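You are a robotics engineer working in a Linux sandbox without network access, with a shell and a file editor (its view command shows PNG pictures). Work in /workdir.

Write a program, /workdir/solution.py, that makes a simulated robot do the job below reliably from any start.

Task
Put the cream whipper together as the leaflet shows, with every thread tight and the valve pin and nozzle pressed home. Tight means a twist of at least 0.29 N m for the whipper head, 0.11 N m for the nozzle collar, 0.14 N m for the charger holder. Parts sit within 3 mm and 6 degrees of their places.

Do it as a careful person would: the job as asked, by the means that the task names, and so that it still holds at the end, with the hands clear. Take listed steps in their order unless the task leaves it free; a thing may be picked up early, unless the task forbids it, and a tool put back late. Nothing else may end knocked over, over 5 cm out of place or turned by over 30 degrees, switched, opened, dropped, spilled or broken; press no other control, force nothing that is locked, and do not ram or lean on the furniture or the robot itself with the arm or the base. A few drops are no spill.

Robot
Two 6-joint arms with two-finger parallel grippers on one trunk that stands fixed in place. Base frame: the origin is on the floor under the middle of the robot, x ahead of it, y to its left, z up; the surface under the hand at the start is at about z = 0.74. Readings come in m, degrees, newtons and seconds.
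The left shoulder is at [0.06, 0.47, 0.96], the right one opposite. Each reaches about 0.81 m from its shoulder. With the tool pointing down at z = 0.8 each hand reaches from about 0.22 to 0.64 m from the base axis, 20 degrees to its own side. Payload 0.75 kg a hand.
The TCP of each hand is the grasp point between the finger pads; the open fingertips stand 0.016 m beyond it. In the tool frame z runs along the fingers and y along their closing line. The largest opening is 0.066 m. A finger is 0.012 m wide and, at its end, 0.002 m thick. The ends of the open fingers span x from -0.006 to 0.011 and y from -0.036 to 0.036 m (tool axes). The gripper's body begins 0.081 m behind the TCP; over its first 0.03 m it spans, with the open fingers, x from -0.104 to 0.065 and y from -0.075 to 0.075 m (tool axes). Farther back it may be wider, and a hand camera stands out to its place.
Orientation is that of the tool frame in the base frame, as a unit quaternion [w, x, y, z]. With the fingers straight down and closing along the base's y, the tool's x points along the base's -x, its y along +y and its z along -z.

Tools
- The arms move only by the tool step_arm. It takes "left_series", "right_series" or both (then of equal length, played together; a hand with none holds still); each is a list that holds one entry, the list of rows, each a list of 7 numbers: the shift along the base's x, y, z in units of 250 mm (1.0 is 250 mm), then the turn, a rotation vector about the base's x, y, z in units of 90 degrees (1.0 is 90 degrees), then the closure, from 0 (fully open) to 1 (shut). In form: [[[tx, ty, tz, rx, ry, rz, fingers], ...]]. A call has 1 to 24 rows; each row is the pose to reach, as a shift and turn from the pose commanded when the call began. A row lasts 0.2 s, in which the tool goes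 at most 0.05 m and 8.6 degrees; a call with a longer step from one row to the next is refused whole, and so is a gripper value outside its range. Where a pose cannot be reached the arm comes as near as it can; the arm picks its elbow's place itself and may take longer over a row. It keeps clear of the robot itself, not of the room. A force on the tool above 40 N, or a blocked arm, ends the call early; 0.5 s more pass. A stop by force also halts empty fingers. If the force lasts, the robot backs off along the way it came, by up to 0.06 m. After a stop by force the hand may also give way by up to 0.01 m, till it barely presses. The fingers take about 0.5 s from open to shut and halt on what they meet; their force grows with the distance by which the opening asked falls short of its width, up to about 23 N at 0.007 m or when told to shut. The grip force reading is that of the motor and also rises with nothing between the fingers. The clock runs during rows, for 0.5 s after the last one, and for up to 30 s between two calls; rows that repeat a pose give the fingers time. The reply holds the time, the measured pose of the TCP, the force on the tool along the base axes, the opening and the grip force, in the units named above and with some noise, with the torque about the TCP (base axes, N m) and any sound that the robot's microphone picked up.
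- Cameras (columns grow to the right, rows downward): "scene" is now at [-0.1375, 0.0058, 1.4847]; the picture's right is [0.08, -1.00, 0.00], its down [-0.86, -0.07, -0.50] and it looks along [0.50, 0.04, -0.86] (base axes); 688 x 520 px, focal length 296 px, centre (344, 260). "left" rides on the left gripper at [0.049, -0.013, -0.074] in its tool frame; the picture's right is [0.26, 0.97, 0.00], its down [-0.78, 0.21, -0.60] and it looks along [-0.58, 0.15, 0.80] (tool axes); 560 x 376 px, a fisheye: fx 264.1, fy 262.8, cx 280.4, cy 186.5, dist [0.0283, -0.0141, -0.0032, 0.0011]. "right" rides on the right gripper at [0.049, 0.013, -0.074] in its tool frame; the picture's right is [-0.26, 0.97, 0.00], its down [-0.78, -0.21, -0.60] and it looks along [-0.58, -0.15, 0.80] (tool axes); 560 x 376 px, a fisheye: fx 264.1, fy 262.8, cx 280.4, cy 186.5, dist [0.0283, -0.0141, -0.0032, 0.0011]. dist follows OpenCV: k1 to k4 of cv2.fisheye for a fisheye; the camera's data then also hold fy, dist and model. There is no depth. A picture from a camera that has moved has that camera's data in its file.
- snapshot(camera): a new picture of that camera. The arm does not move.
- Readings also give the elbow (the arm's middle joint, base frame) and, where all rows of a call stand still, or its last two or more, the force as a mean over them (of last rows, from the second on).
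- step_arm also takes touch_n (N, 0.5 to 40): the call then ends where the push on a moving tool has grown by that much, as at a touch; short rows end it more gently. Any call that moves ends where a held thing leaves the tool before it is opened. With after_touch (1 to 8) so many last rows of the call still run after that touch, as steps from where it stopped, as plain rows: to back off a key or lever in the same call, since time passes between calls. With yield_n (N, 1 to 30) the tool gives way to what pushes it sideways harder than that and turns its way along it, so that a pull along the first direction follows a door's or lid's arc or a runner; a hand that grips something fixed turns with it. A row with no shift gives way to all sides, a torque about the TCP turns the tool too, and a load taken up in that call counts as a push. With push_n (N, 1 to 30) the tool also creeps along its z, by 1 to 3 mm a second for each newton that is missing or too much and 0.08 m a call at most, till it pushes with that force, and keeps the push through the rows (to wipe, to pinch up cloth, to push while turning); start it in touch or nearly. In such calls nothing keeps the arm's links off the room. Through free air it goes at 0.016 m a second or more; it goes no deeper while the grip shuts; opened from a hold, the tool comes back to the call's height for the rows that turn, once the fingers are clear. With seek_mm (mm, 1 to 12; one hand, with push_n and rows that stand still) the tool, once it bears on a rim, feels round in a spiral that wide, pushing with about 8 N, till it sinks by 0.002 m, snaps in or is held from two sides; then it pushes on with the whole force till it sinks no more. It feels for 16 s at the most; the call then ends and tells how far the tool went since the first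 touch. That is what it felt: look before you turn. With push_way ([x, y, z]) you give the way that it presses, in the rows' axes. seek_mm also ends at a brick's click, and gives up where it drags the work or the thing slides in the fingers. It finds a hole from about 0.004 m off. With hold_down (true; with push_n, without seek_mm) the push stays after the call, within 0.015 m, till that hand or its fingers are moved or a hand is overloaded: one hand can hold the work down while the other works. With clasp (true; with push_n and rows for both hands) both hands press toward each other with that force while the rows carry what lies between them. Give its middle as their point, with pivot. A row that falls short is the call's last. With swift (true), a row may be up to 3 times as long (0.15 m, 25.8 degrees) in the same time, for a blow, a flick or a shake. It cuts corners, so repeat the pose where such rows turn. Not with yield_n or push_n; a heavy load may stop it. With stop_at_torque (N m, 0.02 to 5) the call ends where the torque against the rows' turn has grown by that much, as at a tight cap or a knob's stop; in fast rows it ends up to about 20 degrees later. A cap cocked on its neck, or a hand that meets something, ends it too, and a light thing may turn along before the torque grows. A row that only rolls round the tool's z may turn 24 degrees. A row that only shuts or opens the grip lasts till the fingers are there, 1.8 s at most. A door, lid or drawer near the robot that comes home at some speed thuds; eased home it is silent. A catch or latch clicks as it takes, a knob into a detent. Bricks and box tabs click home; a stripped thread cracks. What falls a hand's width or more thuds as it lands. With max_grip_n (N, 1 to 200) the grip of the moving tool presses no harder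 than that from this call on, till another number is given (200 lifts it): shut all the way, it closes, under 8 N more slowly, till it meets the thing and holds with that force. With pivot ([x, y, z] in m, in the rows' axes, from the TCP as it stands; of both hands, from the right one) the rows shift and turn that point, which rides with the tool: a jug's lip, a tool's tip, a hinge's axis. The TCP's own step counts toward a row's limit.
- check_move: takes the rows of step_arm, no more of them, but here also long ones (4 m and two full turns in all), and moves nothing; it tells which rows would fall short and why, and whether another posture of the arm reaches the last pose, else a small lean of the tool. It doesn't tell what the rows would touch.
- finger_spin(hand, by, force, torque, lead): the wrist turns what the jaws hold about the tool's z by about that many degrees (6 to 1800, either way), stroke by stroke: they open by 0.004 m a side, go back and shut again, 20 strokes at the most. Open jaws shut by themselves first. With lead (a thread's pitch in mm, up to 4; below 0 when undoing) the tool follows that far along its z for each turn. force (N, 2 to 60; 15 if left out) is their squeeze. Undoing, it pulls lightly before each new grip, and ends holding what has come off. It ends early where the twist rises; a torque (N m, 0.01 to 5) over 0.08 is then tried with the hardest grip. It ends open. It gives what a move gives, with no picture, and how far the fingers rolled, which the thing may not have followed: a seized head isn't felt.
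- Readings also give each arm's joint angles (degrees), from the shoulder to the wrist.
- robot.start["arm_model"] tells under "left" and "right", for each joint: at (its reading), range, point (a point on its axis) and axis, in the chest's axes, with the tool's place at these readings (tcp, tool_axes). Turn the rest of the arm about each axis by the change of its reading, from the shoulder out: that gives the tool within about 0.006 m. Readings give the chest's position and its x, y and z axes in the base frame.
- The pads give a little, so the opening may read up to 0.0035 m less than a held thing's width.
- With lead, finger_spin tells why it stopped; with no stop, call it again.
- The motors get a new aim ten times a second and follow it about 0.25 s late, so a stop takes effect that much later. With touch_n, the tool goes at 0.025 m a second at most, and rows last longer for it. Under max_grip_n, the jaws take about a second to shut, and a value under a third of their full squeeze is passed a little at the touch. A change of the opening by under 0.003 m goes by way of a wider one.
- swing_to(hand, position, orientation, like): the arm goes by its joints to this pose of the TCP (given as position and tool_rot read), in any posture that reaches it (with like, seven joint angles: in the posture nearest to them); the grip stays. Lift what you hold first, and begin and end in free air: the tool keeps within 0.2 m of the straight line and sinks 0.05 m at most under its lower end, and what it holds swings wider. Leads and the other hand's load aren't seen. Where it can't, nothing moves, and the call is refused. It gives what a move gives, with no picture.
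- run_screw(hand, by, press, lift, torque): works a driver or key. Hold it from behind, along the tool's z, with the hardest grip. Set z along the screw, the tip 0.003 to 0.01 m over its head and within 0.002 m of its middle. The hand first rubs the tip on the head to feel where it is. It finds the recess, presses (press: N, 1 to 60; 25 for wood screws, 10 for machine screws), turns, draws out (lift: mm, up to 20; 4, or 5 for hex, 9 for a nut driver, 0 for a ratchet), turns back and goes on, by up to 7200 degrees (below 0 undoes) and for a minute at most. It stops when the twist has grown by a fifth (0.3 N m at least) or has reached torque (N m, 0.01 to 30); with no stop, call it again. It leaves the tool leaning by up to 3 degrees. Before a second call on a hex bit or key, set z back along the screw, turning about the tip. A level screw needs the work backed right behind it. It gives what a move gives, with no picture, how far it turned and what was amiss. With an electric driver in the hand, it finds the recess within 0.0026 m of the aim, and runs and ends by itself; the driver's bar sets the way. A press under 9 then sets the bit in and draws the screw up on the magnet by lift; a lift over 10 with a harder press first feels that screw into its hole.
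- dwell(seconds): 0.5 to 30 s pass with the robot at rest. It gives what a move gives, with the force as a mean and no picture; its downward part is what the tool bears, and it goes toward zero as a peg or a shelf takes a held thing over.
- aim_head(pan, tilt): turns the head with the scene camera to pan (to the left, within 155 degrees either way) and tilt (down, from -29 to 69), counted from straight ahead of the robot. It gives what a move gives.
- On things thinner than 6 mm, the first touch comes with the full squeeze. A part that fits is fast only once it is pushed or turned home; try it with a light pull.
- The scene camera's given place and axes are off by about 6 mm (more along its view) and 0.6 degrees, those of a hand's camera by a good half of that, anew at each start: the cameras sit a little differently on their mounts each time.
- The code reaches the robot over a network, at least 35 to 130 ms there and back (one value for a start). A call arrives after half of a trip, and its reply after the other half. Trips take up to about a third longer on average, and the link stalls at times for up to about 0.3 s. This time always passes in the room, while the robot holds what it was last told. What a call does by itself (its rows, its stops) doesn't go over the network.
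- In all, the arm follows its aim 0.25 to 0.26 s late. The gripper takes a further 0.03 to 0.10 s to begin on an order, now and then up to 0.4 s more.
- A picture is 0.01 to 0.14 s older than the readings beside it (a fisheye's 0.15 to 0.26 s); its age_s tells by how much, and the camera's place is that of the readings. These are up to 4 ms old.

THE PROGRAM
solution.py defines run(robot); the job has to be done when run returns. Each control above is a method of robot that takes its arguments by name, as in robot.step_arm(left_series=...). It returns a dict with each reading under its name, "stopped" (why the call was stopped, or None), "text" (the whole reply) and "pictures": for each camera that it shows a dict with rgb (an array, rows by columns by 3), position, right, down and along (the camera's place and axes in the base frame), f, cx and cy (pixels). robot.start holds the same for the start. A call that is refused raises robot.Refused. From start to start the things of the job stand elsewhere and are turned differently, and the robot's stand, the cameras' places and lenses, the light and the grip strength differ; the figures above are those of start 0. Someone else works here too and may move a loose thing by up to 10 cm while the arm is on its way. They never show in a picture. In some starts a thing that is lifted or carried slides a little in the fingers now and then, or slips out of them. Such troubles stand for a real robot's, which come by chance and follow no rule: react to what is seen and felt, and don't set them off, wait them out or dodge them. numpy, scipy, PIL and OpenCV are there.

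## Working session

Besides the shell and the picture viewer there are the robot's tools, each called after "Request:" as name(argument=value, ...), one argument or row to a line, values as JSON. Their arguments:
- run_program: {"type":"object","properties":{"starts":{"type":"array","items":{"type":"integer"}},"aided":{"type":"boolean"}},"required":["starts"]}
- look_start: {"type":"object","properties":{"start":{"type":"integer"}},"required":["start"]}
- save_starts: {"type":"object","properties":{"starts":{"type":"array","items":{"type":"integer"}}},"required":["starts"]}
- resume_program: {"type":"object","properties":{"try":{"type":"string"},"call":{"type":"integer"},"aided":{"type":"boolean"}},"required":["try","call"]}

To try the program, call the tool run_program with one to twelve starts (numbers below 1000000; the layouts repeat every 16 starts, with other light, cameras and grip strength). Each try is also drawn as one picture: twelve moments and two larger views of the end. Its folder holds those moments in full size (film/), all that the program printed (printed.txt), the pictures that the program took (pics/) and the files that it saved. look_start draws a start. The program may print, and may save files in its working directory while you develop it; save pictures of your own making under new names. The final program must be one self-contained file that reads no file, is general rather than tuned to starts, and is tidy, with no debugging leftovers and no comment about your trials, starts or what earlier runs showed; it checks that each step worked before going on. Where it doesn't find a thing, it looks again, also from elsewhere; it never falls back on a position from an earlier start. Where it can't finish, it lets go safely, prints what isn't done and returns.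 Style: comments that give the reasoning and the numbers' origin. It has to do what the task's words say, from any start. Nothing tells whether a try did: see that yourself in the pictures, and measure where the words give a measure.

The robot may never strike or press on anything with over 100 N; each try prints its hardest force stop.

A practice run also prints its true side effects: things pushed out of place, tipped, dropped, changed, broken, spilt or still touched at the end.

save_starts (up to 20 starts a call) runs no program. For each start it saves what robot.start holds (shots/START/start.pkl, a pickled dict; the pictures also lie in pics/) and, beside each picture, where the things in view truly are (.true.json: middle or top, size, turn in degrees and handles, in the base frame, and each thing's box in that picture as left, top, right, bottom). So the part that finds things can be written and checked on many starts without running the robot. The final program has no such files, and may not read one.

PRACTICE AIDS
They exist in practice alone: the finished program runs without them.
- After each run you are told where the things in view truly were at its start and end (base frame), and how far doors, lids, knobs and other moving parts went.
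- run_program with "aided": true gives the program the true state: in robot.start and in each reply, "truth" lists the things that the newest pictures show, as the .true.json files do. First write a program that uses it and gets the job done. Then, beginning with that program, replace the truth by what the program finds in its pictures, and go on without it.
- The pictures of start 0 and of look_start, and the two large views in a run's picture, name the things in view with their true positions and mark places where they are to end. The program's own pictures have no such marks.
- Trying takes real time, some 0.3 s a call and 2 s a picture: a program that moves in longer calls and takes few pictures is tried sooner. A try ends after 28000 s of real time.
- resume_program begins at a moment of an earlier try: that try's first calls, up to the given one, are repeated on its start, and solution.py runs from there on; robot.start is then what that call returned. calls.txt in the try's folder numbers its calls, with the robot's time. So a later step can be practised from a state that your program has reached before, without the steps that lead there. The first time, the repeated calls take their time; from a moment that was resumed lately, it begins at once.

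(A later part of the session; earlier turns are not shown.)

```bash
            world.stand("leaflet", finder.leaflet(), 8)
            self.front = finder.front()
        world.loosen("tray", spread(0, 1, 3, 0))
        taken = []
        for hand in (self.left, self.right):
            side = np.sign(hand.chain.shoulder[1])
            tray = world.pose("tray")[:3, 3]
            # Three rolls over the tray show the joints' offsets; two more views go farther out.
            aims = [(tray, yaw) for yaw in (0, 80, -80)] + [
                (np.r_[tray[0] + ahead, 0.05 + 0.26 * side, tray[2]], 0) for ahead in (-0.08, 0.1)]
            for point, yaw in aims:
                point = point + world.random.uniform(-0.02, 0.02, 3) * [1, 1, 0]
                try:
                    hand.gaze(point, 0.3, (yaw + np.arange(-20, 21, 10)) * DEG, SHAPES)
                except Trouble:
                    continue
                picture = hand.snapshot()
                world.fit(picture, "tray")
                taken.append((picture, inverse(world.pose("tray")) @ picture.pose))
            hand.park()
        world.aim(scene)
        for picture, from_tray in taken:
            picture.pose = world.pose("tray") @ from_tray
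        return [scene] + [picture for picture, _ in taken]

    def survey(self):
        """Finds the bottle and every part that is not on it, however it stands or lies."""
        world = self.world
        stack = world.riders("bottle") or ["bottle"]
        loose = [name for name in PARTS[1:] if name not in stack]
        for name in loose:
            world.parent.pop(name, None)
        if "bottle" in world.parent:
            world.stand("bottle", world.pose("bottle"), 4)
        world.unseen = SHAPES["bottle"].height + 0.04 * ("head" in stack) + 0.06 * ("collar" in stack)
        try:
            finder = Finder(world, self.views())
        finally:
            world.unseen = 0
        self.identify(finder, ["bottle"] + loose)
        for name in loose:
            if world.pose(name)[2, 2] < 0.9:
                self.tell_ends(name)

    def identify(self, finder, names):
        """Plain cases go first and are blanked, which leaves less to confuse the others with."""
        world = self.world
        area = (self.front + 0.01, self.front + 0.48), (-0.62, 0.52)
        for picture in finder.pictures:
            picture.cover(picture.clear, carry(world.pose("leaflet"), SHAPES["leaflet"].hull), 3)
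        names = sorted(names, key=lambda name: (name != "bottle", SHAPES[name].colour is None))
        for least, turns in ((SURE, UPRIGHT), (FAIR, UPRIGHT + TUMBLED)):
            for name in list(names):
                score, P = finder.search(name, area, turns)
                if score > least:
                    finder.take_in(name, P)
                    names.remove(name)
        if names:
            raise Trouble("not found: " + ", ".join(names))

    def tell_ends(self, name):
        """From afar a small part looks much the same end for end; a close picture decides."""
        world, shape = self.world, SHAPES[name]
        middle = carry(world.pose(name), shape.middle)
        hand = self.left if middle[1] > 0 else self.right
        hand.gaze(middle, 0.11 + shape.height, ignore=[name])
        flip = pose(2 * shape.middle, rot_y(np.pi))
        world.choose(hand.snapshot(), name, [world.local(name), world.local(name) @ flip],
                     spread(5, 8, 4, 1.5))
        hand.park()

    # -- making room ------------------------------------------------------------------------------

    def free_spots(self, name):
        """Spots on the table or the tray with room for this part, and how much room."""
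        world, radius = self.world, SHAPES[name].radius
        spots = sheet((self.front + 0.035 + radius, self.front + 0.3), (-0.55, 0.2), (0, 0), 0.01)
        spots[:, 2] = world.ground(spots)
        spots = carry(world.pose("table"), spots)
        room = Room(world, "left", world.riders(name)).distances(spots + 5 * MM * UP) - radius
        return spots[room > 0.012], room[room > 0.012]

    def distance(self, spots, point):
        return np.linalg.norm((spots - point)[..., :2], axis=-1)

    def bottle_costs(self, spots):
        """How ill these spots suit the work.

        The right hand reaches the holder's top up to 0.5 m from its shoulder, the level left
        one the bottle up to 0.74 m from its own. A hand needs 0.12 m beside the bottle.
        """
        world = self.world
        near = [self.distance(spots, world.pose(name)[:3, 3]) for name in world.things()
                if name in PARTS[1:] and world.parent[name] == "table"]
        right, left = (self.distance(spots, hand.chain.shoulder) for hand in (self.right, self.left))
        return (sum(4 * np.maximum(0.12 - far, 0) for far in near) + np.maximum(0.68 - left, 0)
                + 9 * ((right > 0.5) | (left > 0.745)))

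    def work_spots(self):
        """Spots for the bottle, best first."""
        spots, _ = self.free_spots("bottle")
        spots = spots[self.world.ground(spots) == 0]
        costs = self.bottle_costs(spots) + 0.3 * self.distance(spots, self.world.pose("bottle")[:3, 3])
        return [spots[k] for k in np.argsort(costs) if costs[k] < 9]

    def part_spots(self, name):
        """Spots where the right hand can take this part from straight above, best first."""
        world = self.world
        spots, room = self.free_spots(name)
        reach = self.distance(spots, self.right.chain.shoulder)
        moved, bottle = (self.distance(spots, world.pose(thing)[:3, 3]) for thing in (name, "bottle"))
        costs = moved - 4 * np.minimum(room, 0.04) + np.maximum(reach - 0.5, 0)
        good = (reach > 0.28) & (reach < 0.555) & (bottle > 0.125) & (moved > 0.03)
        return [spots[k] for k in np.argsort(costs) if good[k]]

    @staticmethod
    def apart(spots, count):
        """The first few of these spots that lie 3 cm from each other."""
        kept = []
        for spot in spots:
            if len(kept) < count and all(np.linalg.norm(spot - other) > 0.029 for other in kept):
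                kept.append(spot)
        return kept

    def resting(self, hand, grip, tool, spot, tilt):
        """The best pose at this spot, upright or lying, for a part held with `tool`, or None."""
        R = max((rot_exp(way * tilt * unit(tool[:3, 1] * [1, 1, 0])) for way in (1, -1)),
                key=lambda R: -(R @ tool[:3, 2])[2])
        poses = [SHAPES[grip.name].resting(spot, rot_z(heading) @ R) for heading in ROUND]
        # A lying part is next taken from its top end, so that end should face the right shoulder.
        inward = unit((self.right.chain.shoulder - spot) * [1, 1, 0])
        return hand.placing(grip, tool, poses, 0.03, lambda P, T: 1 - P[:3, 2] @ inward)

    def relocate(self, name, spots):
        """Moves a part to one of these spots: upright if it can be, or else a step nearer to that."""
        grip = GRIPS[name]
        for tilt, hand in product((0, np.pi / 2), (self.right, self.left)):
            ways = [hand.plan(grip, [lean]) for lean in ROUND if abs(abs(lean) - tilt) < 50 * DEG]
            ways = sorted(filter(None, ways), key=lambda way: hand.grip_pose(grip, *way)[0][2, 2])
            reached = [spot for spot in spots if self.distance(spot, hand.chain.shoulder) < 0.68]
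            for way, spot in product(ways, self.apart(reached, 12)):
                if self.resting(hand, grip, grip.tool(*way), spot, tilt) is not None:
                    (self.left if hand is self.right else self.right).park()
                    hand.take(grip, way)
                    hand.lift()
                    P = self.resting(hand, grip, hand.in_hand(), spot, tilt)
                    if P is None:
                        raise Trouble(f"the {name} cannot be set down as it is held")
                    hand.put_down(P)
                    return hand.park()
        raise Trouble(f"neither hand can move the {name}")

    def arrange(self, name):
        """Has the bottle stand where both hands reach it, with a way in for the left one."""
        world = self.world
        for _ in range(4):
            P, spots = world.pose("bottle"), self.work_spots()
            foot = P[:3, 3]
            bare = "head" not in world.riders("bottle")
            if P[2, 2] < 0.9 or (bare and spots and (
                    self.bottle_costs(foot) > self.bottle_costs(spots[0]) + 0.15)):
                self.relocate("bottle", spots)
            elif SEATS[name].twist and self.left.way_in(foot, world.riders("bottle") + [name]) is None:
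                # Of the loose parts only the holder is tall enough to be in the way.
                self.relocate("holder", [spot for spot in self.part_spots("holder") if spot[1] < foot[1]])
            else:
                return
        raise Trouble("there is no room to work in")

    def fetch(self, name):
        """Gets a part into the right hand. One with a thread must lie on the wrist's axis."""
        leans = np.array([0] if SEATS[name].twist else [0, 15, -15]) * DEG
        for _ in range(5):
            way = self.world.pose(name)[2, 2] > 0.9 and self.right.plan(GRIPS[name], leans)
            if way:
                self.right.take(GRIPS[name], way)
                return self.right.lift()
            self.relocate(name, self.part_spots(name))
        raise Trouble(f"the right hand cannot get at the {name}")

    # -- assembling -------------------------------------------------------------------------------

    def target(self, name, height):
        seat = SEATS[name]
        return pose(carry(self.world.pose(seat.base), [seat.aside, 0, height]))

    def height(self, name):
        return (inverse(self.world.pose(SEATS[name].base)) @ self.world.pose(name))[2, 3]

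    def wound(self, T):
        """How much of the right wrist's clockwise roll is used up in this pose."""
        q = self.right.joints(T, 0)
        return 0 if q is None else q[5] + ROLL

    def insert(self, name):
        """Takes the held part down over or into its seat, and again if it catches on a rim."""
        hand, seat = self.right, SEATS[name]
        top = self.target(name, seat.rims[0])
        P = hand.placing(hand.held, hand.in_hand(), [top @ pose(R=rot_z(yaw)) for yaw in ROUND], 0.03,
                         lambda P, T: self.wound(T) if seat.twist else 0)
        if P is None:
            raise Trouble(f"the right hand cannot bring the {name} to its seat")
        hand.bring(P, 0.03)
        hand.look(name, seat.base)
        for _ in range(4):
            hand.settle(hand.tool_for(self.target(name, seat.rims[0] + 0.01)), 1.5 * MM)
            for rim in seat.rims:
                hand.look(name, seat.base)
                hand.dip(self.target(name, rim), 4 * MM, 4 * MM)
            hand.lower(self.target(name, seat.rest))
            hand.feel()
            hand.look(name)
            if self.height(name) < seat.rest + max(2.5 * MM, (seat.rims[-1] - seat.rest) / 5):
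                return self.attach(name)
        raise Trouble(f"the {name} does not go into its seat")

    def attach(self, name):
        """From now on the part rides on its seat's axis."""
        world, seat = self.world, SEATS[name]
        local = inverse(world.pose(seat.base)) @ world.pose(name)
        world.put(name, seat.base, pose([seat.aside, 0, local[2, 3]], rot_z(yaw_of(local))),
                  spread(0.3, 3, 0.3, 2))

    def sink(self, name, depth):
        """Notes that a part on its seat may have gone down by about this much."""
        world, seat = self.world, SEATS[name]
        local = world.local(name)
        world.put(name, seat.base, shifted(local, -UP * min(depth, local[2, 3] - seat.home)),
                  spread(0.3, 3, 0.3, 2))

    def press(self, name):
        """Presses harder step by step till the catch is heard; that takes 10 to 16 N."""
        self.link.heard = ""
        for push in (8, 13, 18, 22, 26):
            if "snap" not in self.link.heard:
                self.right.drive.bear(push, 2)
        self.sink(name, SEATS[name].rest - SEATS[name].home)

    def stroke(self, name, push, limit):
        """Turns the held part clockwise as far as the wrist goes. True if it has met resistance."""
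        drive, world = self.right.drive, self.world
        drive.bear(push, 2)
        start, stop = drive.q[5], None
        while not stop and drive.q[5] < ROLL - 25 * DEG:
            stop = drive.roll(min(90 * DEG, ROLL - 20 * DEG - drive.q[5]), 4 * DEG, stop_at_torque=limit)
        turned = drive.q[5] - start
        world.base[name] = world.base[name] @ pose(R=rot_z(-turned))
        self.sink(name, 1.7 * MM * turned / (2 * np.pi))
        if stop and "torque grew" not in stop:
            self.right.check(stop)
        return bool(stop)

    def tighten(self, name):
        """Turns on in small steps. True once the twist is safely over what the task asks.

        The reading holds the wrist's friction, 0.03 N m and up to a third of the load.
        """
        drive, asked = self.right.drive, SEATS[name].twist
        twists = [0, 0]
        while np.mean(twists[-3:]) < 1.6 * asked + 0.03 and drive.q[5] < ROLL + 5 * DEG and len(twists) < 25:
            self.right.check(drive.roll(1.5 * DEG, 0.5 * DEG))
            twists.append(drive.twist)
        drive.roll(-drive.twist / 0.15 * DEG, DEG)  # the wrist gives 1 degree for 0.15 N m
        return np.convolve(twists, np.ones(3) / 3).max() > 1.3 * asked + 0.03

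    def regrip(self, name):
        """Winds the wrist back for another stroke."""
        hand, grip = self.right, GRIPS[name]
        if SHAPES[name].bulges:  # the fingers have to pass over the head's lever
            hand.let_go()
            self.retake(name)
        else:
            hand.drive.bear(0)
            hand.drive.grip(grip.width + 8 * MM)
            hand.check(hand.drive.roll(-ROLL - hand.drive.q[5], 20 * DEG))
            hand.drive.grip(0)
            hand.feel()

    def find_turn(self, name, picture):
        """Finds how the head is turned; its round edges would fit any way."""
        if SHAPES[name].bulges:
            local = self.world.local(name)
            self.world.choose(picture, name, [local @ pose(R=rot_z(yaw)) for yaw in ROUND],
                              spread(0.3, 8, 0.3, 2))

    def retake(self, name):
        """Grips a part that is on its seat, with the wrist wound back."""
        hand, grip = self.right, GRIPS[name]
        way = hand.plan(grip, [0], self.wound)
        if way is None:
            raise Trouble(f"the right hand cannot get at the {name}")
        hand.travel(hand.joints(shifted(*hand.grip_pose(grip, *way)), 0))
        self.find_turn(name, hand.look(name))
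        hand.take(grip, hand.plan(grip, [0], self.wound) or way)

    def screw(self, name):
        """One stroke starts the thread, with a push that keeps the bottle from turning along."""
        limit = 0.7 * SEATS[name].twist
        if not self.left.held:
            self.stroke(name, 12, limit)
            self.right.drive.bear(10, 2)
            self.left.hold()
        for _ in range(10):  # the longest thread takes five strokes
            self.regrip(name)
            if self.stroke(name, 6, limit) and self.tighten(name):
                self.right.drive.bear(10, 2)
                return self.left.withdraw()
        raise Trouble(f"the {name} does not get tight")

    def mount(self, name):
        """Does one step of the leaflet, or what is left of it, and checks it in a picture."""
        world, hand, seat = self.world, self.right, SEATS[name]
        if world.parent[name] == seat.base:
            self.retake(name)
        else:
            self.arrange(name)
            self.fetch(name)
            self.insert(name)
        if seat.twist:
            self.screw(name)
        elif seat.home < seat.rest:
            self.press(name)
        hand.let_go()
        self.find_turn(name, hand.look(name))
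        if abs(self.height(name) - seat.home) > 2.5 * MM:
            raise Trouble(f"the {name} is not home")
        hand.park()

    # -- the whole --------------------------------------------------------------------------------

    def free_hands(self):
        """Sets down what is being carried, and takes the hands away from everything else."""
        for hand in (self.right, self.left):
            if hand.carries() and hand.drive.width > hand.held.width / 2:
                name = hand.held.name
                hand.line(shifted(hand.pose(), 0.03 * UP))
                spots = self.work_spots() if name == "bottle" else self.part_spots(name)
                for tilt, spot in product((0, np.pi / 2), self.apart(spots, 30)):
                    P = self.resting(hand, hand.held, hand.in_hand(), spot, tilt)
                    if P is not None:
                        hand.put_down(P)
                        break
            hand.withdraw()

    def do(self):
        """Each step gets six attempts, with a fresh look round after each that fails."""
        fresh = False
        for name in SEATS:
            for attempt in range(6):
                try:
                    if attempt:
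                        self.free_hands()
                    if attempt or not fresh:
                        self.survey()
                        fresh = True
                    self.mount(name)
                    self.done.append(name)
                    break
                except Trouble as why:
                    print(f"{name}: {why}")
            else:
                return


def run(robot):
    job = Job(robot)
    job.do()
    missing = [name for name in SEATS if name not in job.done]
    if missing:
        try:
            job.free_hands()
        except Trouble as why:
            print(why)
    print("Not done: " + ", ".join(missing) if missing else "The cream whipper is assembled.")
E
cat > hook.py <<'E'


# ---- practice hook (never in the final file)
import pickle, time as _time, traceback, functools, os
np.set_printoptions(precision=2,suppress=True,linewidth=200)
LOG=[]; WORLD=[]; LEARN=[]
NAMES=dict(bottle='whipper bottle',gasket='neck gasket',sieve='neck sieve',head='whipper head',pin='valve pin',collar='nozzle collar',nozzle='piping nozzle',holder='charger holder',tray='cream whipper parts tray',leaflet='cream whipper leaflet')
_call0=Link.call
def _state():
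    if not WORLD: return None
    W=WORLD[0]; return dict(x=W.x.copy(),cov=W.cov.astype(np.float32),base=dict(W.base),parent=dict(W.parent),last=dict(W.last))
def _call(self,tool,**a):
    st=_state() if tool=='snapshot' else None
    r=_call0(self,tool,**a)
    LOG.append(dict(tool=tool,a=a,r=r,q={h:d.q.copy() for h,d in self.drives.items()},closure={h:d.closure for h,d in self.drives.items()},aim={h:d.aim.copy() for h,d in self.drives.items()},world=st))
    if r.get('heard'): note('HEARD',r['heard'])
    if r.get('stopped') and 'torque grew' not in r['stopped']: note('STOP',r['stopped'][:120])
    return r
Link.call=_call
_init0=World.__init__
def _init(self,*a): _init0(self,*a); WORLD[:]=[self]
World.__init__=_init
EXTRA={}
def dump(robot): pickle.dump(dict(start=robot.start,log=LOG,world=_state(),learn=LEARN,extra=EXTRA),open('log.pkl','wb'))
def tpose(k,t):
    R=rot_z(t['yaw']*DEG); c=np.array([*t['centre'][:2],t['foot_top_z'][0]-TABLE_Z])
    if k=='head': c=c-R@[0,.003,0]
    if k=='leaflet': c[2]=0
    return pose(c,R)
_NOTE=open('notes.txt','w')
def note(*a): print(len(LOG),*a,file=_NOTE,flush=True)
_run0=run
def main(robot): _run0(robot)
def run(robot):
    try: main(robot)
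    except Exception as e: note(traceback.format_exc()); print('CRASH',repr(e)[:200])
    finally: dump(robot)
def tr(name):
    for e in LOG[::-1]:
        for t in e['r'].get('truth',[]) or []:
            if t['name']==NAMES[name]: return t
def tstr(n):
    t=tr(n); W=WORLD[0]; s=n
    if n in W.parent:
        P=W.pose(n); c=carry(P,SHAPES[n].middle); s+=' est%s t%d'%((c*1000).round().astype(int),np.arccos(np.clip(P[2,2],-1,1))/DEG)+(' y%d'%(yaw_of(P)/DEG) if n=='head' else '')
    if t: s+=' true%s t%d y%d'%((np.array(t['centre'])*1000).round().astype(int),t['tilt'],t['yaw'])
    return s
def wrap_(cls,fn,before=None,after=None):
    f=getattr(cls,fn)
    @functools.wraps(f)
    def g(self,*a,**k):
        if before: before(self,*a,**k)
        r=f(self,*a,**k)
        if after: after(self,r,*a,**k)
        return r
    setattr(cls,fn,g)
_T0=Trouble.__init__
def _T(self,*a):
    _T0(self,*a)
    if 'finds no view' not in a[0]: note('TROUBLE',a[0][:150],'@',' '.join(f.name for f in traceback.extract_stack()[-9:-1] if f.name not in('g','run','main','do','<module>')))
Trouble.__init__=_T
SH={}
wrap_(World,'fit',after=lambda s,r,p,n:r and SH.__setitem__(n[:3],round(float(r),2)))
wrap_(Hand,'look',lambda s,*n:SH.clear(),lambda s,r,*n:note('  look',s.hand[0],' '.join('%s%s %.2f'%('*'*any(k==m[:3] for m in n),k,v) for k,v in SH.items())))
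wrap_(World,'choose',after=lambda s,r,p,n,*a:note('  choose',round(r,2),tstr(n)))
wrap_(Drive,'learn',lambda s,o,w,t:LEARN.append((len(LOG),s.hand,o.copy(),w.copy(),t,s.friction.copy())))
wrap_(Job,'mount',lambda s,n:note('=====',n),lambda s,r,n:note('DONE',n,'h %.1f'%(s.height(n)*1000),tstr(n),'|',tstr('bottle')))
wrap_(Job,'survey',lambda s:note('survey'),lambda s,r:[note('  ',tstr(n)) for n in s.world.things()])
def _ident(s,f,names):
    EXTRA.setdefault('surveys',[]).append(dict(n=len(LOG),poses=[p.pose.copy() for p in f.pictures],world=_state(),front=s.front,names=names))
wrap_(Job,'identify',_ident)
wrap_(Finder,'search',after=lambda s,r,n,a,t:note('  search',n,len(t),round(float(r[0]),2)))
wrap_(Job,'relocate',lambda s,n,sp:note('relocate',n),lambda s,r,n,sp:note('relocated',tstr(n)))
wrap_(Hand,'take',lambda s,g,w:note('take',s.hand,g.name,(np.array(w)/DEG).round()),lambda s,r,g,w:note('  taken w %.1f miss %s'%(s.drive.width*1000,(carry(inverse(s.pose()),s.grip_pose(g,*w)[0][:3,3])*1000).round(1))))
wrap_(Hand,'lift',after=lambda s,r:note('  lifted',(twist_between(np.eye(4),s.world.local(s.held.name))[3:]*1000).round(1),'axis',s.world.local(s.held.name)[:3,2]))
wrap_(Hand,'lower',after=lambda s,r,P:note('  lowered left %.1f'%(r*1000),'F',s.drive.force))
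wrap_(Hand,'hold',lambda s:note('hold'),lambda s,r:note('  held w %.1f'%(s.drive.width*1000),(carry(inverse(s.pose()),s.world.pose('bottle')[:3,3]+WAIST.middle)*1000).round(1),tstr('bottle')))
wrap_(Job,'attach',lambda s,n:note('  attach',n,(carry(inverse(s.world.pose(SEATS[n].base)),s.world.pose(n)[:3,3])*1000).round(1),tstr(n)))
TW=[]
wrap_(Drive,'roll',after=lambda s,r,*a,**k:TW.append('%d:%.2f'%(s.q[5]/DEG,s.twist)))
wrap_(Job,'stroke',lambda s,*a:TW.clear(),lambda s,r,n,*a:note('  stroke',r,' '.join(TW),'F',s.right.drive.force,tstr(n).split('true')[-1]))
wrap_(Job,'tighten',lambda s,*a:TW.clear(),lambda s,r,n:note('  tighten',r,' '.join(TW)))
wrap_(Job,'press',after=lambda s,r,n:note('  pressed F',s.right.drive.force))
E
cat > e13.py <<'E'
def main(robot):
    Job(robot).survey()
E
./build.sh e13.py
```

```text
4:    def quat(T): x,y,z,w=Rotation.from_matrix(T[:3,:3]).as_quat(); return [w,x,y,z]
5-    def go(aims,tag):
6-        a={}; q0={h:D[h].q.copy() for h in HANDS}
```

Request:
run_program(
  starts=[16,17,18,19,20,22,24,25,27,28,30,31],
  aided=true,
)

```text
start 16: the simulator could not run this start; take another

start 17: the simulator could not run this start; take another

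start 18: the simulator could not run this start; take another

start 19: the simulator could not run this start; take another

start 20: the simulator could not run this start; take another

start 22: the simulator could not run this start; take another

start 24: the simulator could not run this start; take another

start 25: the simulator could not run this start; take another

start 27: the simulator could not run this start; take another

start 28: the simulator could not run this start; take another

start 30: the simulator could not run this start; take another

start 31: the simulator could not run this start; take another
```

```bash
cd /workdir; ls runs | tail -20; wc -l dev/src/*.py dev/*.py; free -m; df -h /workdir | tail -1
```

```text
020_start21
020_start26
020_start4
020_start7
021_start23
021_start7
022_start13
022_start7
023_start16
023_start17
023_start18
023_start19
023_start20
023_start22
023_start24
023_start25
023_start27
023_start28
023_start30
023_start31
   160 dev/src/10_kin.py
   199 dev/src/20_shapes.py
   118 dev/src/25_picture.py
   248 dev/src/30_world.py
   120 dev/src/35_find.py
   149 dev/src/40_drive.py
   213 dev/src/50_arm.py
   285 dev/src/60_hands.py
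   430 dev/src/70_job.py
    16 dev/a5.py
     8 dev/a6.py
    29 dev/an1.py
    11 dev/an2.py
    13 dev/an3.py
    19 dev/an4.py
   127 dev/ba.py
    19 dev/ba1.py
    27 dev/ba2.py
    36 dev/base0.py
    46 dev/cam.py
    15 dev/coll.py
    18 dev/e0.py
    14 dev/e1.py
    38 dev/e10.py
    27 dev/e11.py
    13 dev/e12.py
     2 dev/e13.py
    58 dev/e7.py
    15 dev/e8.py
    21 dev/e9.py
    36 dev/em.py
     8 dev/f0.py
    36 dev/f1.py
    69 dev/f2.py
    49 dev/fit0.py
    83 dev/hook.py
    77 dev/kin.py
    12 dev/mont.py
    17 dev/ov.py
    17 dev/p1.py
    28 dev/p2.py
    43 dev/p3.py
    23 dev/p4.py
    40 dev/p5.py
    27 dev/p6.py
    93 dev/p7.py
    54 dev/rp.py
    14 dev/s1.py
     9 dev/s2.py
    97 dev/sb.py
    11 dev/t1.py
    13 dev/v1.py
    14 dev/v2.py
    13 dev/v3.py
  3377 total
               total        used        free      shared  buff/cache   available
Mem:            3987         348        3638          13         223        3639
Swap:              0           0           0
/dev/vda        252G  4.2G   78G   6% /
```

```bash
cd /workdir; ls -la runs/023_start16 runs/023_start31 runs/023_start24; cat dev/hook.py dev/e13.py dev/build.sh
```

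```text
runs/023_start16:
total 10340
drwxr-xr-x  4 agent agent     4096 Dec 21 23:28 .
drwxr-xr-x 66 agent agent     4096 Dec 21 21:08 ..
drwxr-xr-x  2 agent agent     4096 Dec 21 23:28 .link
-rw-r--r--  1 agent agent 10460489 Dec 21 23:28 log.pkl
-rw-r--r--  1 agent agent     1085 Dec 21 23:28 notes.txt
drwxr-xr-x  2 agent agent     4096 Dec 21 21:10 pics
-rw-r--r--  1 agent agent       40 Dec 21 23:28 printed.txt
-rw-r--r--  1 agent agent    98467 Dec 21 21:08 solution.py

runs/023_start24:
total 10340
drwxr-xr-x  4 agent agent     4096 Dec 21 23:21 .
drwxr-xr-x 66 agent agent     4096 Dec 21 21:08 ..
drwxr-xr-x  2 agent agent     4096 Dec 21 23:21 .link
-rw-r--r--  1 agent agent 10460129 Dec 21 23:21 log.pkl
-rw-r--r--  1 agent agent     1058 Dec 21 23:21 notes.txt
drwxr-xr-x  2 agent agent     4096 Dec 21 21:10 pics
-rw-r--r--  1 agent agent       40 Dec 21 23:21 printed.txt
-rw-r--r--  1 agent agent    98467 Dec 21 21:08 solution.py

runs/023_start31:
total 10340
drwxr-xr-x  4 agent agent     4096 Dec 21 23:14 .
drwxr-xr-x 66 agent agent     4096 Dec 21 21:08 ..
drwxr-xr-x  2 agent agent     4096 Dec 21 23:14 .link
-rw-r--r--  1 agent agent 10460364 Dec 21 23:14 log.pkl
-rw-r--r--  1 agent agent     1033 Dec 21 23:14 notes.txt
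drwxr-xr-x  2 agent agent     4096 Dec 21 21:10 pics
-rw-r--r--  1 agent agent       41 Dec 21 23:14 printed.txt
-rw-r--r--  1 agent agent    98467 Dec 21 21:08 solution.py


# ---- practice hook (never in the final file)
import pickle, time as _time, traceback, functools, os
np.set_printoptions(precision=2,suppress=True,linewidth=200)
LOG=[]; WORLD=[]; LEARN=[]
NAMES=dict(bottle='whipper bottle',gasket='neck gasket',sieve='neck sieve',head='whipper head',pin='valve pin',collar='nozzle collar',nozzle='piping nozzle',holder='charger holder',tray='cream whipper parts tray',leaflet='cream whipper leaflet')
_call0=Link.call
def _state():
    if not WORLD: return None
    W=WORLD[0]; return dict(x=W.x.copy(),cov=W.cov.astype(np.float32),base=dict(W.base),parent=dict(W.parent),last=dict(W.last))
def _call(self,tool,**a):
    st=_state() if tool=='snapshot' else None
    r=_call0(self,tool,**a)
    LOG.append(dict(tool=tool,a=a,r=r,q={h:d.q.copy() for h,d in self.drives.items()},closure={h:d.closure for h,d in self.drives.items()},aim={h:d.aim.copy() for h,d in self.drives.items()},world=st))
    if r.get('heard'): note('HEARD',r['heard'])
    if r.get('stopped') and 'torque grew' not in r['stopped']: note('STOP',r['stopped'][:120])
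    return r
Link.call=_call
_init0=World.__init__
def _init(self,*a): _init0(self,*a); WORLD[:]=[self]
World.__init__=_init
EXTRA={}
def dump(robot): pickle.dump(dict(start=robot.start,log=LOG,world=_state(),learn=LEARN,extra=EXTRA),open('log.pkl','wb'))
def tpose(k,t):
    R=rot_z(t['yaw']*DEG); c=np.array([*t['centre'][:2],t['foot_top_z'][0]-TABLE_Z])
    if k=='head': c=c-R@[0,.003,0]
    if k=='leaflet': c[2]=0
    return pose(c,R)
_NOTE=open('notes.txt','w')
def note(*a): print(len(LOG),*a,file=_NOTE,flush=True)
_run0=run
def main(robot): _run0(robot)
def run(robot):
    try: main(robot)
    except Exception as e: note(traceback.format_exc()); print('CRASH',repr(e)[:200])
    finally: dump(robot)
def tr(name):
    for e in LOG[::-1]:
        for t in e['r'].get('truth',[]) or []:
            if t['name']==NAMES[name]: return t
def tstr(n):
    t=tr(n); W=WORLD[0]; s=n
    if n in W.parent:
        P=W.pose(n); c=carry(P,SHAPES[n].middle); s+=' est%s t%d'%((c*1000).round().astype(int),np.arccos(np.clip(P[2,2],-1,1))/DEG)+(' y%d'%(yaw_of(P)/DEG) if n=='head' else '')
    if t: s+=' true%s t%d y%d'%((np.array(t['centre'])*1000).round().astype(int),t['tilt'],t['yaw'])
    return s
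def wrap_(cls,fn,before=None,after=None):
    f=getattr(cls,fn)
    @functools.wraps(f)
    def g(self,*a,**k):
        if before: before(self,*a,**k)
        r=f(self,*a,**k)
        if after: after(self,r,*a,**k)
        return r
    setattr(cls,fn,g)
_T0=Trouble.__init__
def _T(self,*a):
    _T0(self,*a)
    if 'finds no view' not in a[0]: note('TROUBLE',a[0][:150],'@',' '.join(f.name for f in traceback.extract_stack()[-9:-1] if f.name not in('g','run','main','do','<module>')))
Trouble.__init__=_T
SH={}
wrap_(World,'fit',after=lambda s,r,p,n:r and SH.__setitem__(n[:3],round(float(r),2)))
wrap_(Hand,'look',lambda s,*n:SH.clear(),lambda s,r,*n:note('  look',s.hand[0],' '.join('%s%s %.2f'%('*'*any(k==m[:3] for m in n),k,v) for k,v in SH.items())))
wrap_(World,'choose',after=lambda s,r,p,n,*a:note('  choose',round(r,2),tstr(n)))
wrap_(Drive,'learn',lambda s,o,w,t:LEARN.append((len(LOG),s.hand,o.copy(),w.copy(),t,s.friction.copy())))
wrap_(Job,'mount',lambda s,n:note('=====',n),lambda s,r,n:note('DONE',n,'h %.1f'%(s.height(n)*1000),tstr(n),'|',tstr('bottle')))
wrap_(Job,'survey',lambda s:note('survey'),lambda s,r:[note('  ',tstr(n)) for n in s.world.things()])
def _ident(s,f,names):
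    EXTRA.setdefault('surveys',[]).append(dict(n=len(LOG),poses=[p.pose.copy() for p in f.pictures],world=_state(),front=s.front,names=names))
wrap_(Job,'identify',_ident)
wrap_(Finder,'search',after=lambda s,r,n,a,t:note('  search',n,len(t),round(float(r[0]),2)))
wrap_(Job,'relocate',lambda s,n,sp:note('relocate',n),lambda s,r,n,sp:note('relocated',tstr(n)))
wrap_(Hand,'take',lambda s,g,w:note('take',s.hand,g.name,(np.array(w)/DEG).round()),lambda s,r,g,w:note('  taken w %.1f miss %s'%(s.drive.width*1000,(carry(inverse(s.pose()),s.grip_pose(g,*w)[0][:3,3])*1000).round(1))))
wrap_(Hand,'lift',after=lambda s,r:note('  lifted',(twist_between(np.eye(4),s.world.local(s.held.name))[3:]*1000).round(1),'axis',s.world.local(s.held.name)[:3,2]))
wrap_(Hand,'lower',after=lambda s,r,P:note('  lowered left %.1f'%(r*1000),'F',s.drive.force))
wrap_(Hand,'hold',lambda s:note('hold'),lambda s,r:note('  held w %.1f'%(s.drive.width*1000),(carry(inverse(s.pose()),s.world.pose('bottle')[:3,3]+WAIST.middle)*1000).round(1),tstr('bottle')))
wrap_(Job,'attach',lambda s,n:note('  attach',n,(carry(inverse(s.world.pose(SEATS[n].base)),s.world.pose(n)[:3,3])*1000).round(1),tstr(n)))
TW=[]
wrap_(Drive,'roll',after=lambda s,r,*a,**k:TW.append('%d:%.2f'%(s.q[5]/DEG,s.twist)))
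wrap_(Job,'stroke',lambda s,*a:TW.clear(),lambda s,r,n,*a:note('  stroke',r,' '.join(TW),'F',s.right.drive.force,tstr(n).split('true')[-1]))
wrap_(Job,'tighten',lambda s,*a:TW.clear(),lambda s,r,n:note('  tighten',r,' '.join(TW)))
wrap_(Job,'press',after=lambda s,r,n:note('  pressed F',s.right.drive.force))
def main(robot):
    Job(robot).survey()
#!/bin/sh
# usage: build.sh [probe.py]  (no argument: the final file)
cd /workdir/dev
if [ -n "$1" ]; then cat src/*.py hook.py "$1" > ../solution.py; else cat src/*.py > ../solution.py; fi
python3 -c "compile(open('/workdir/solution.py').read(),'s','exec')"
```

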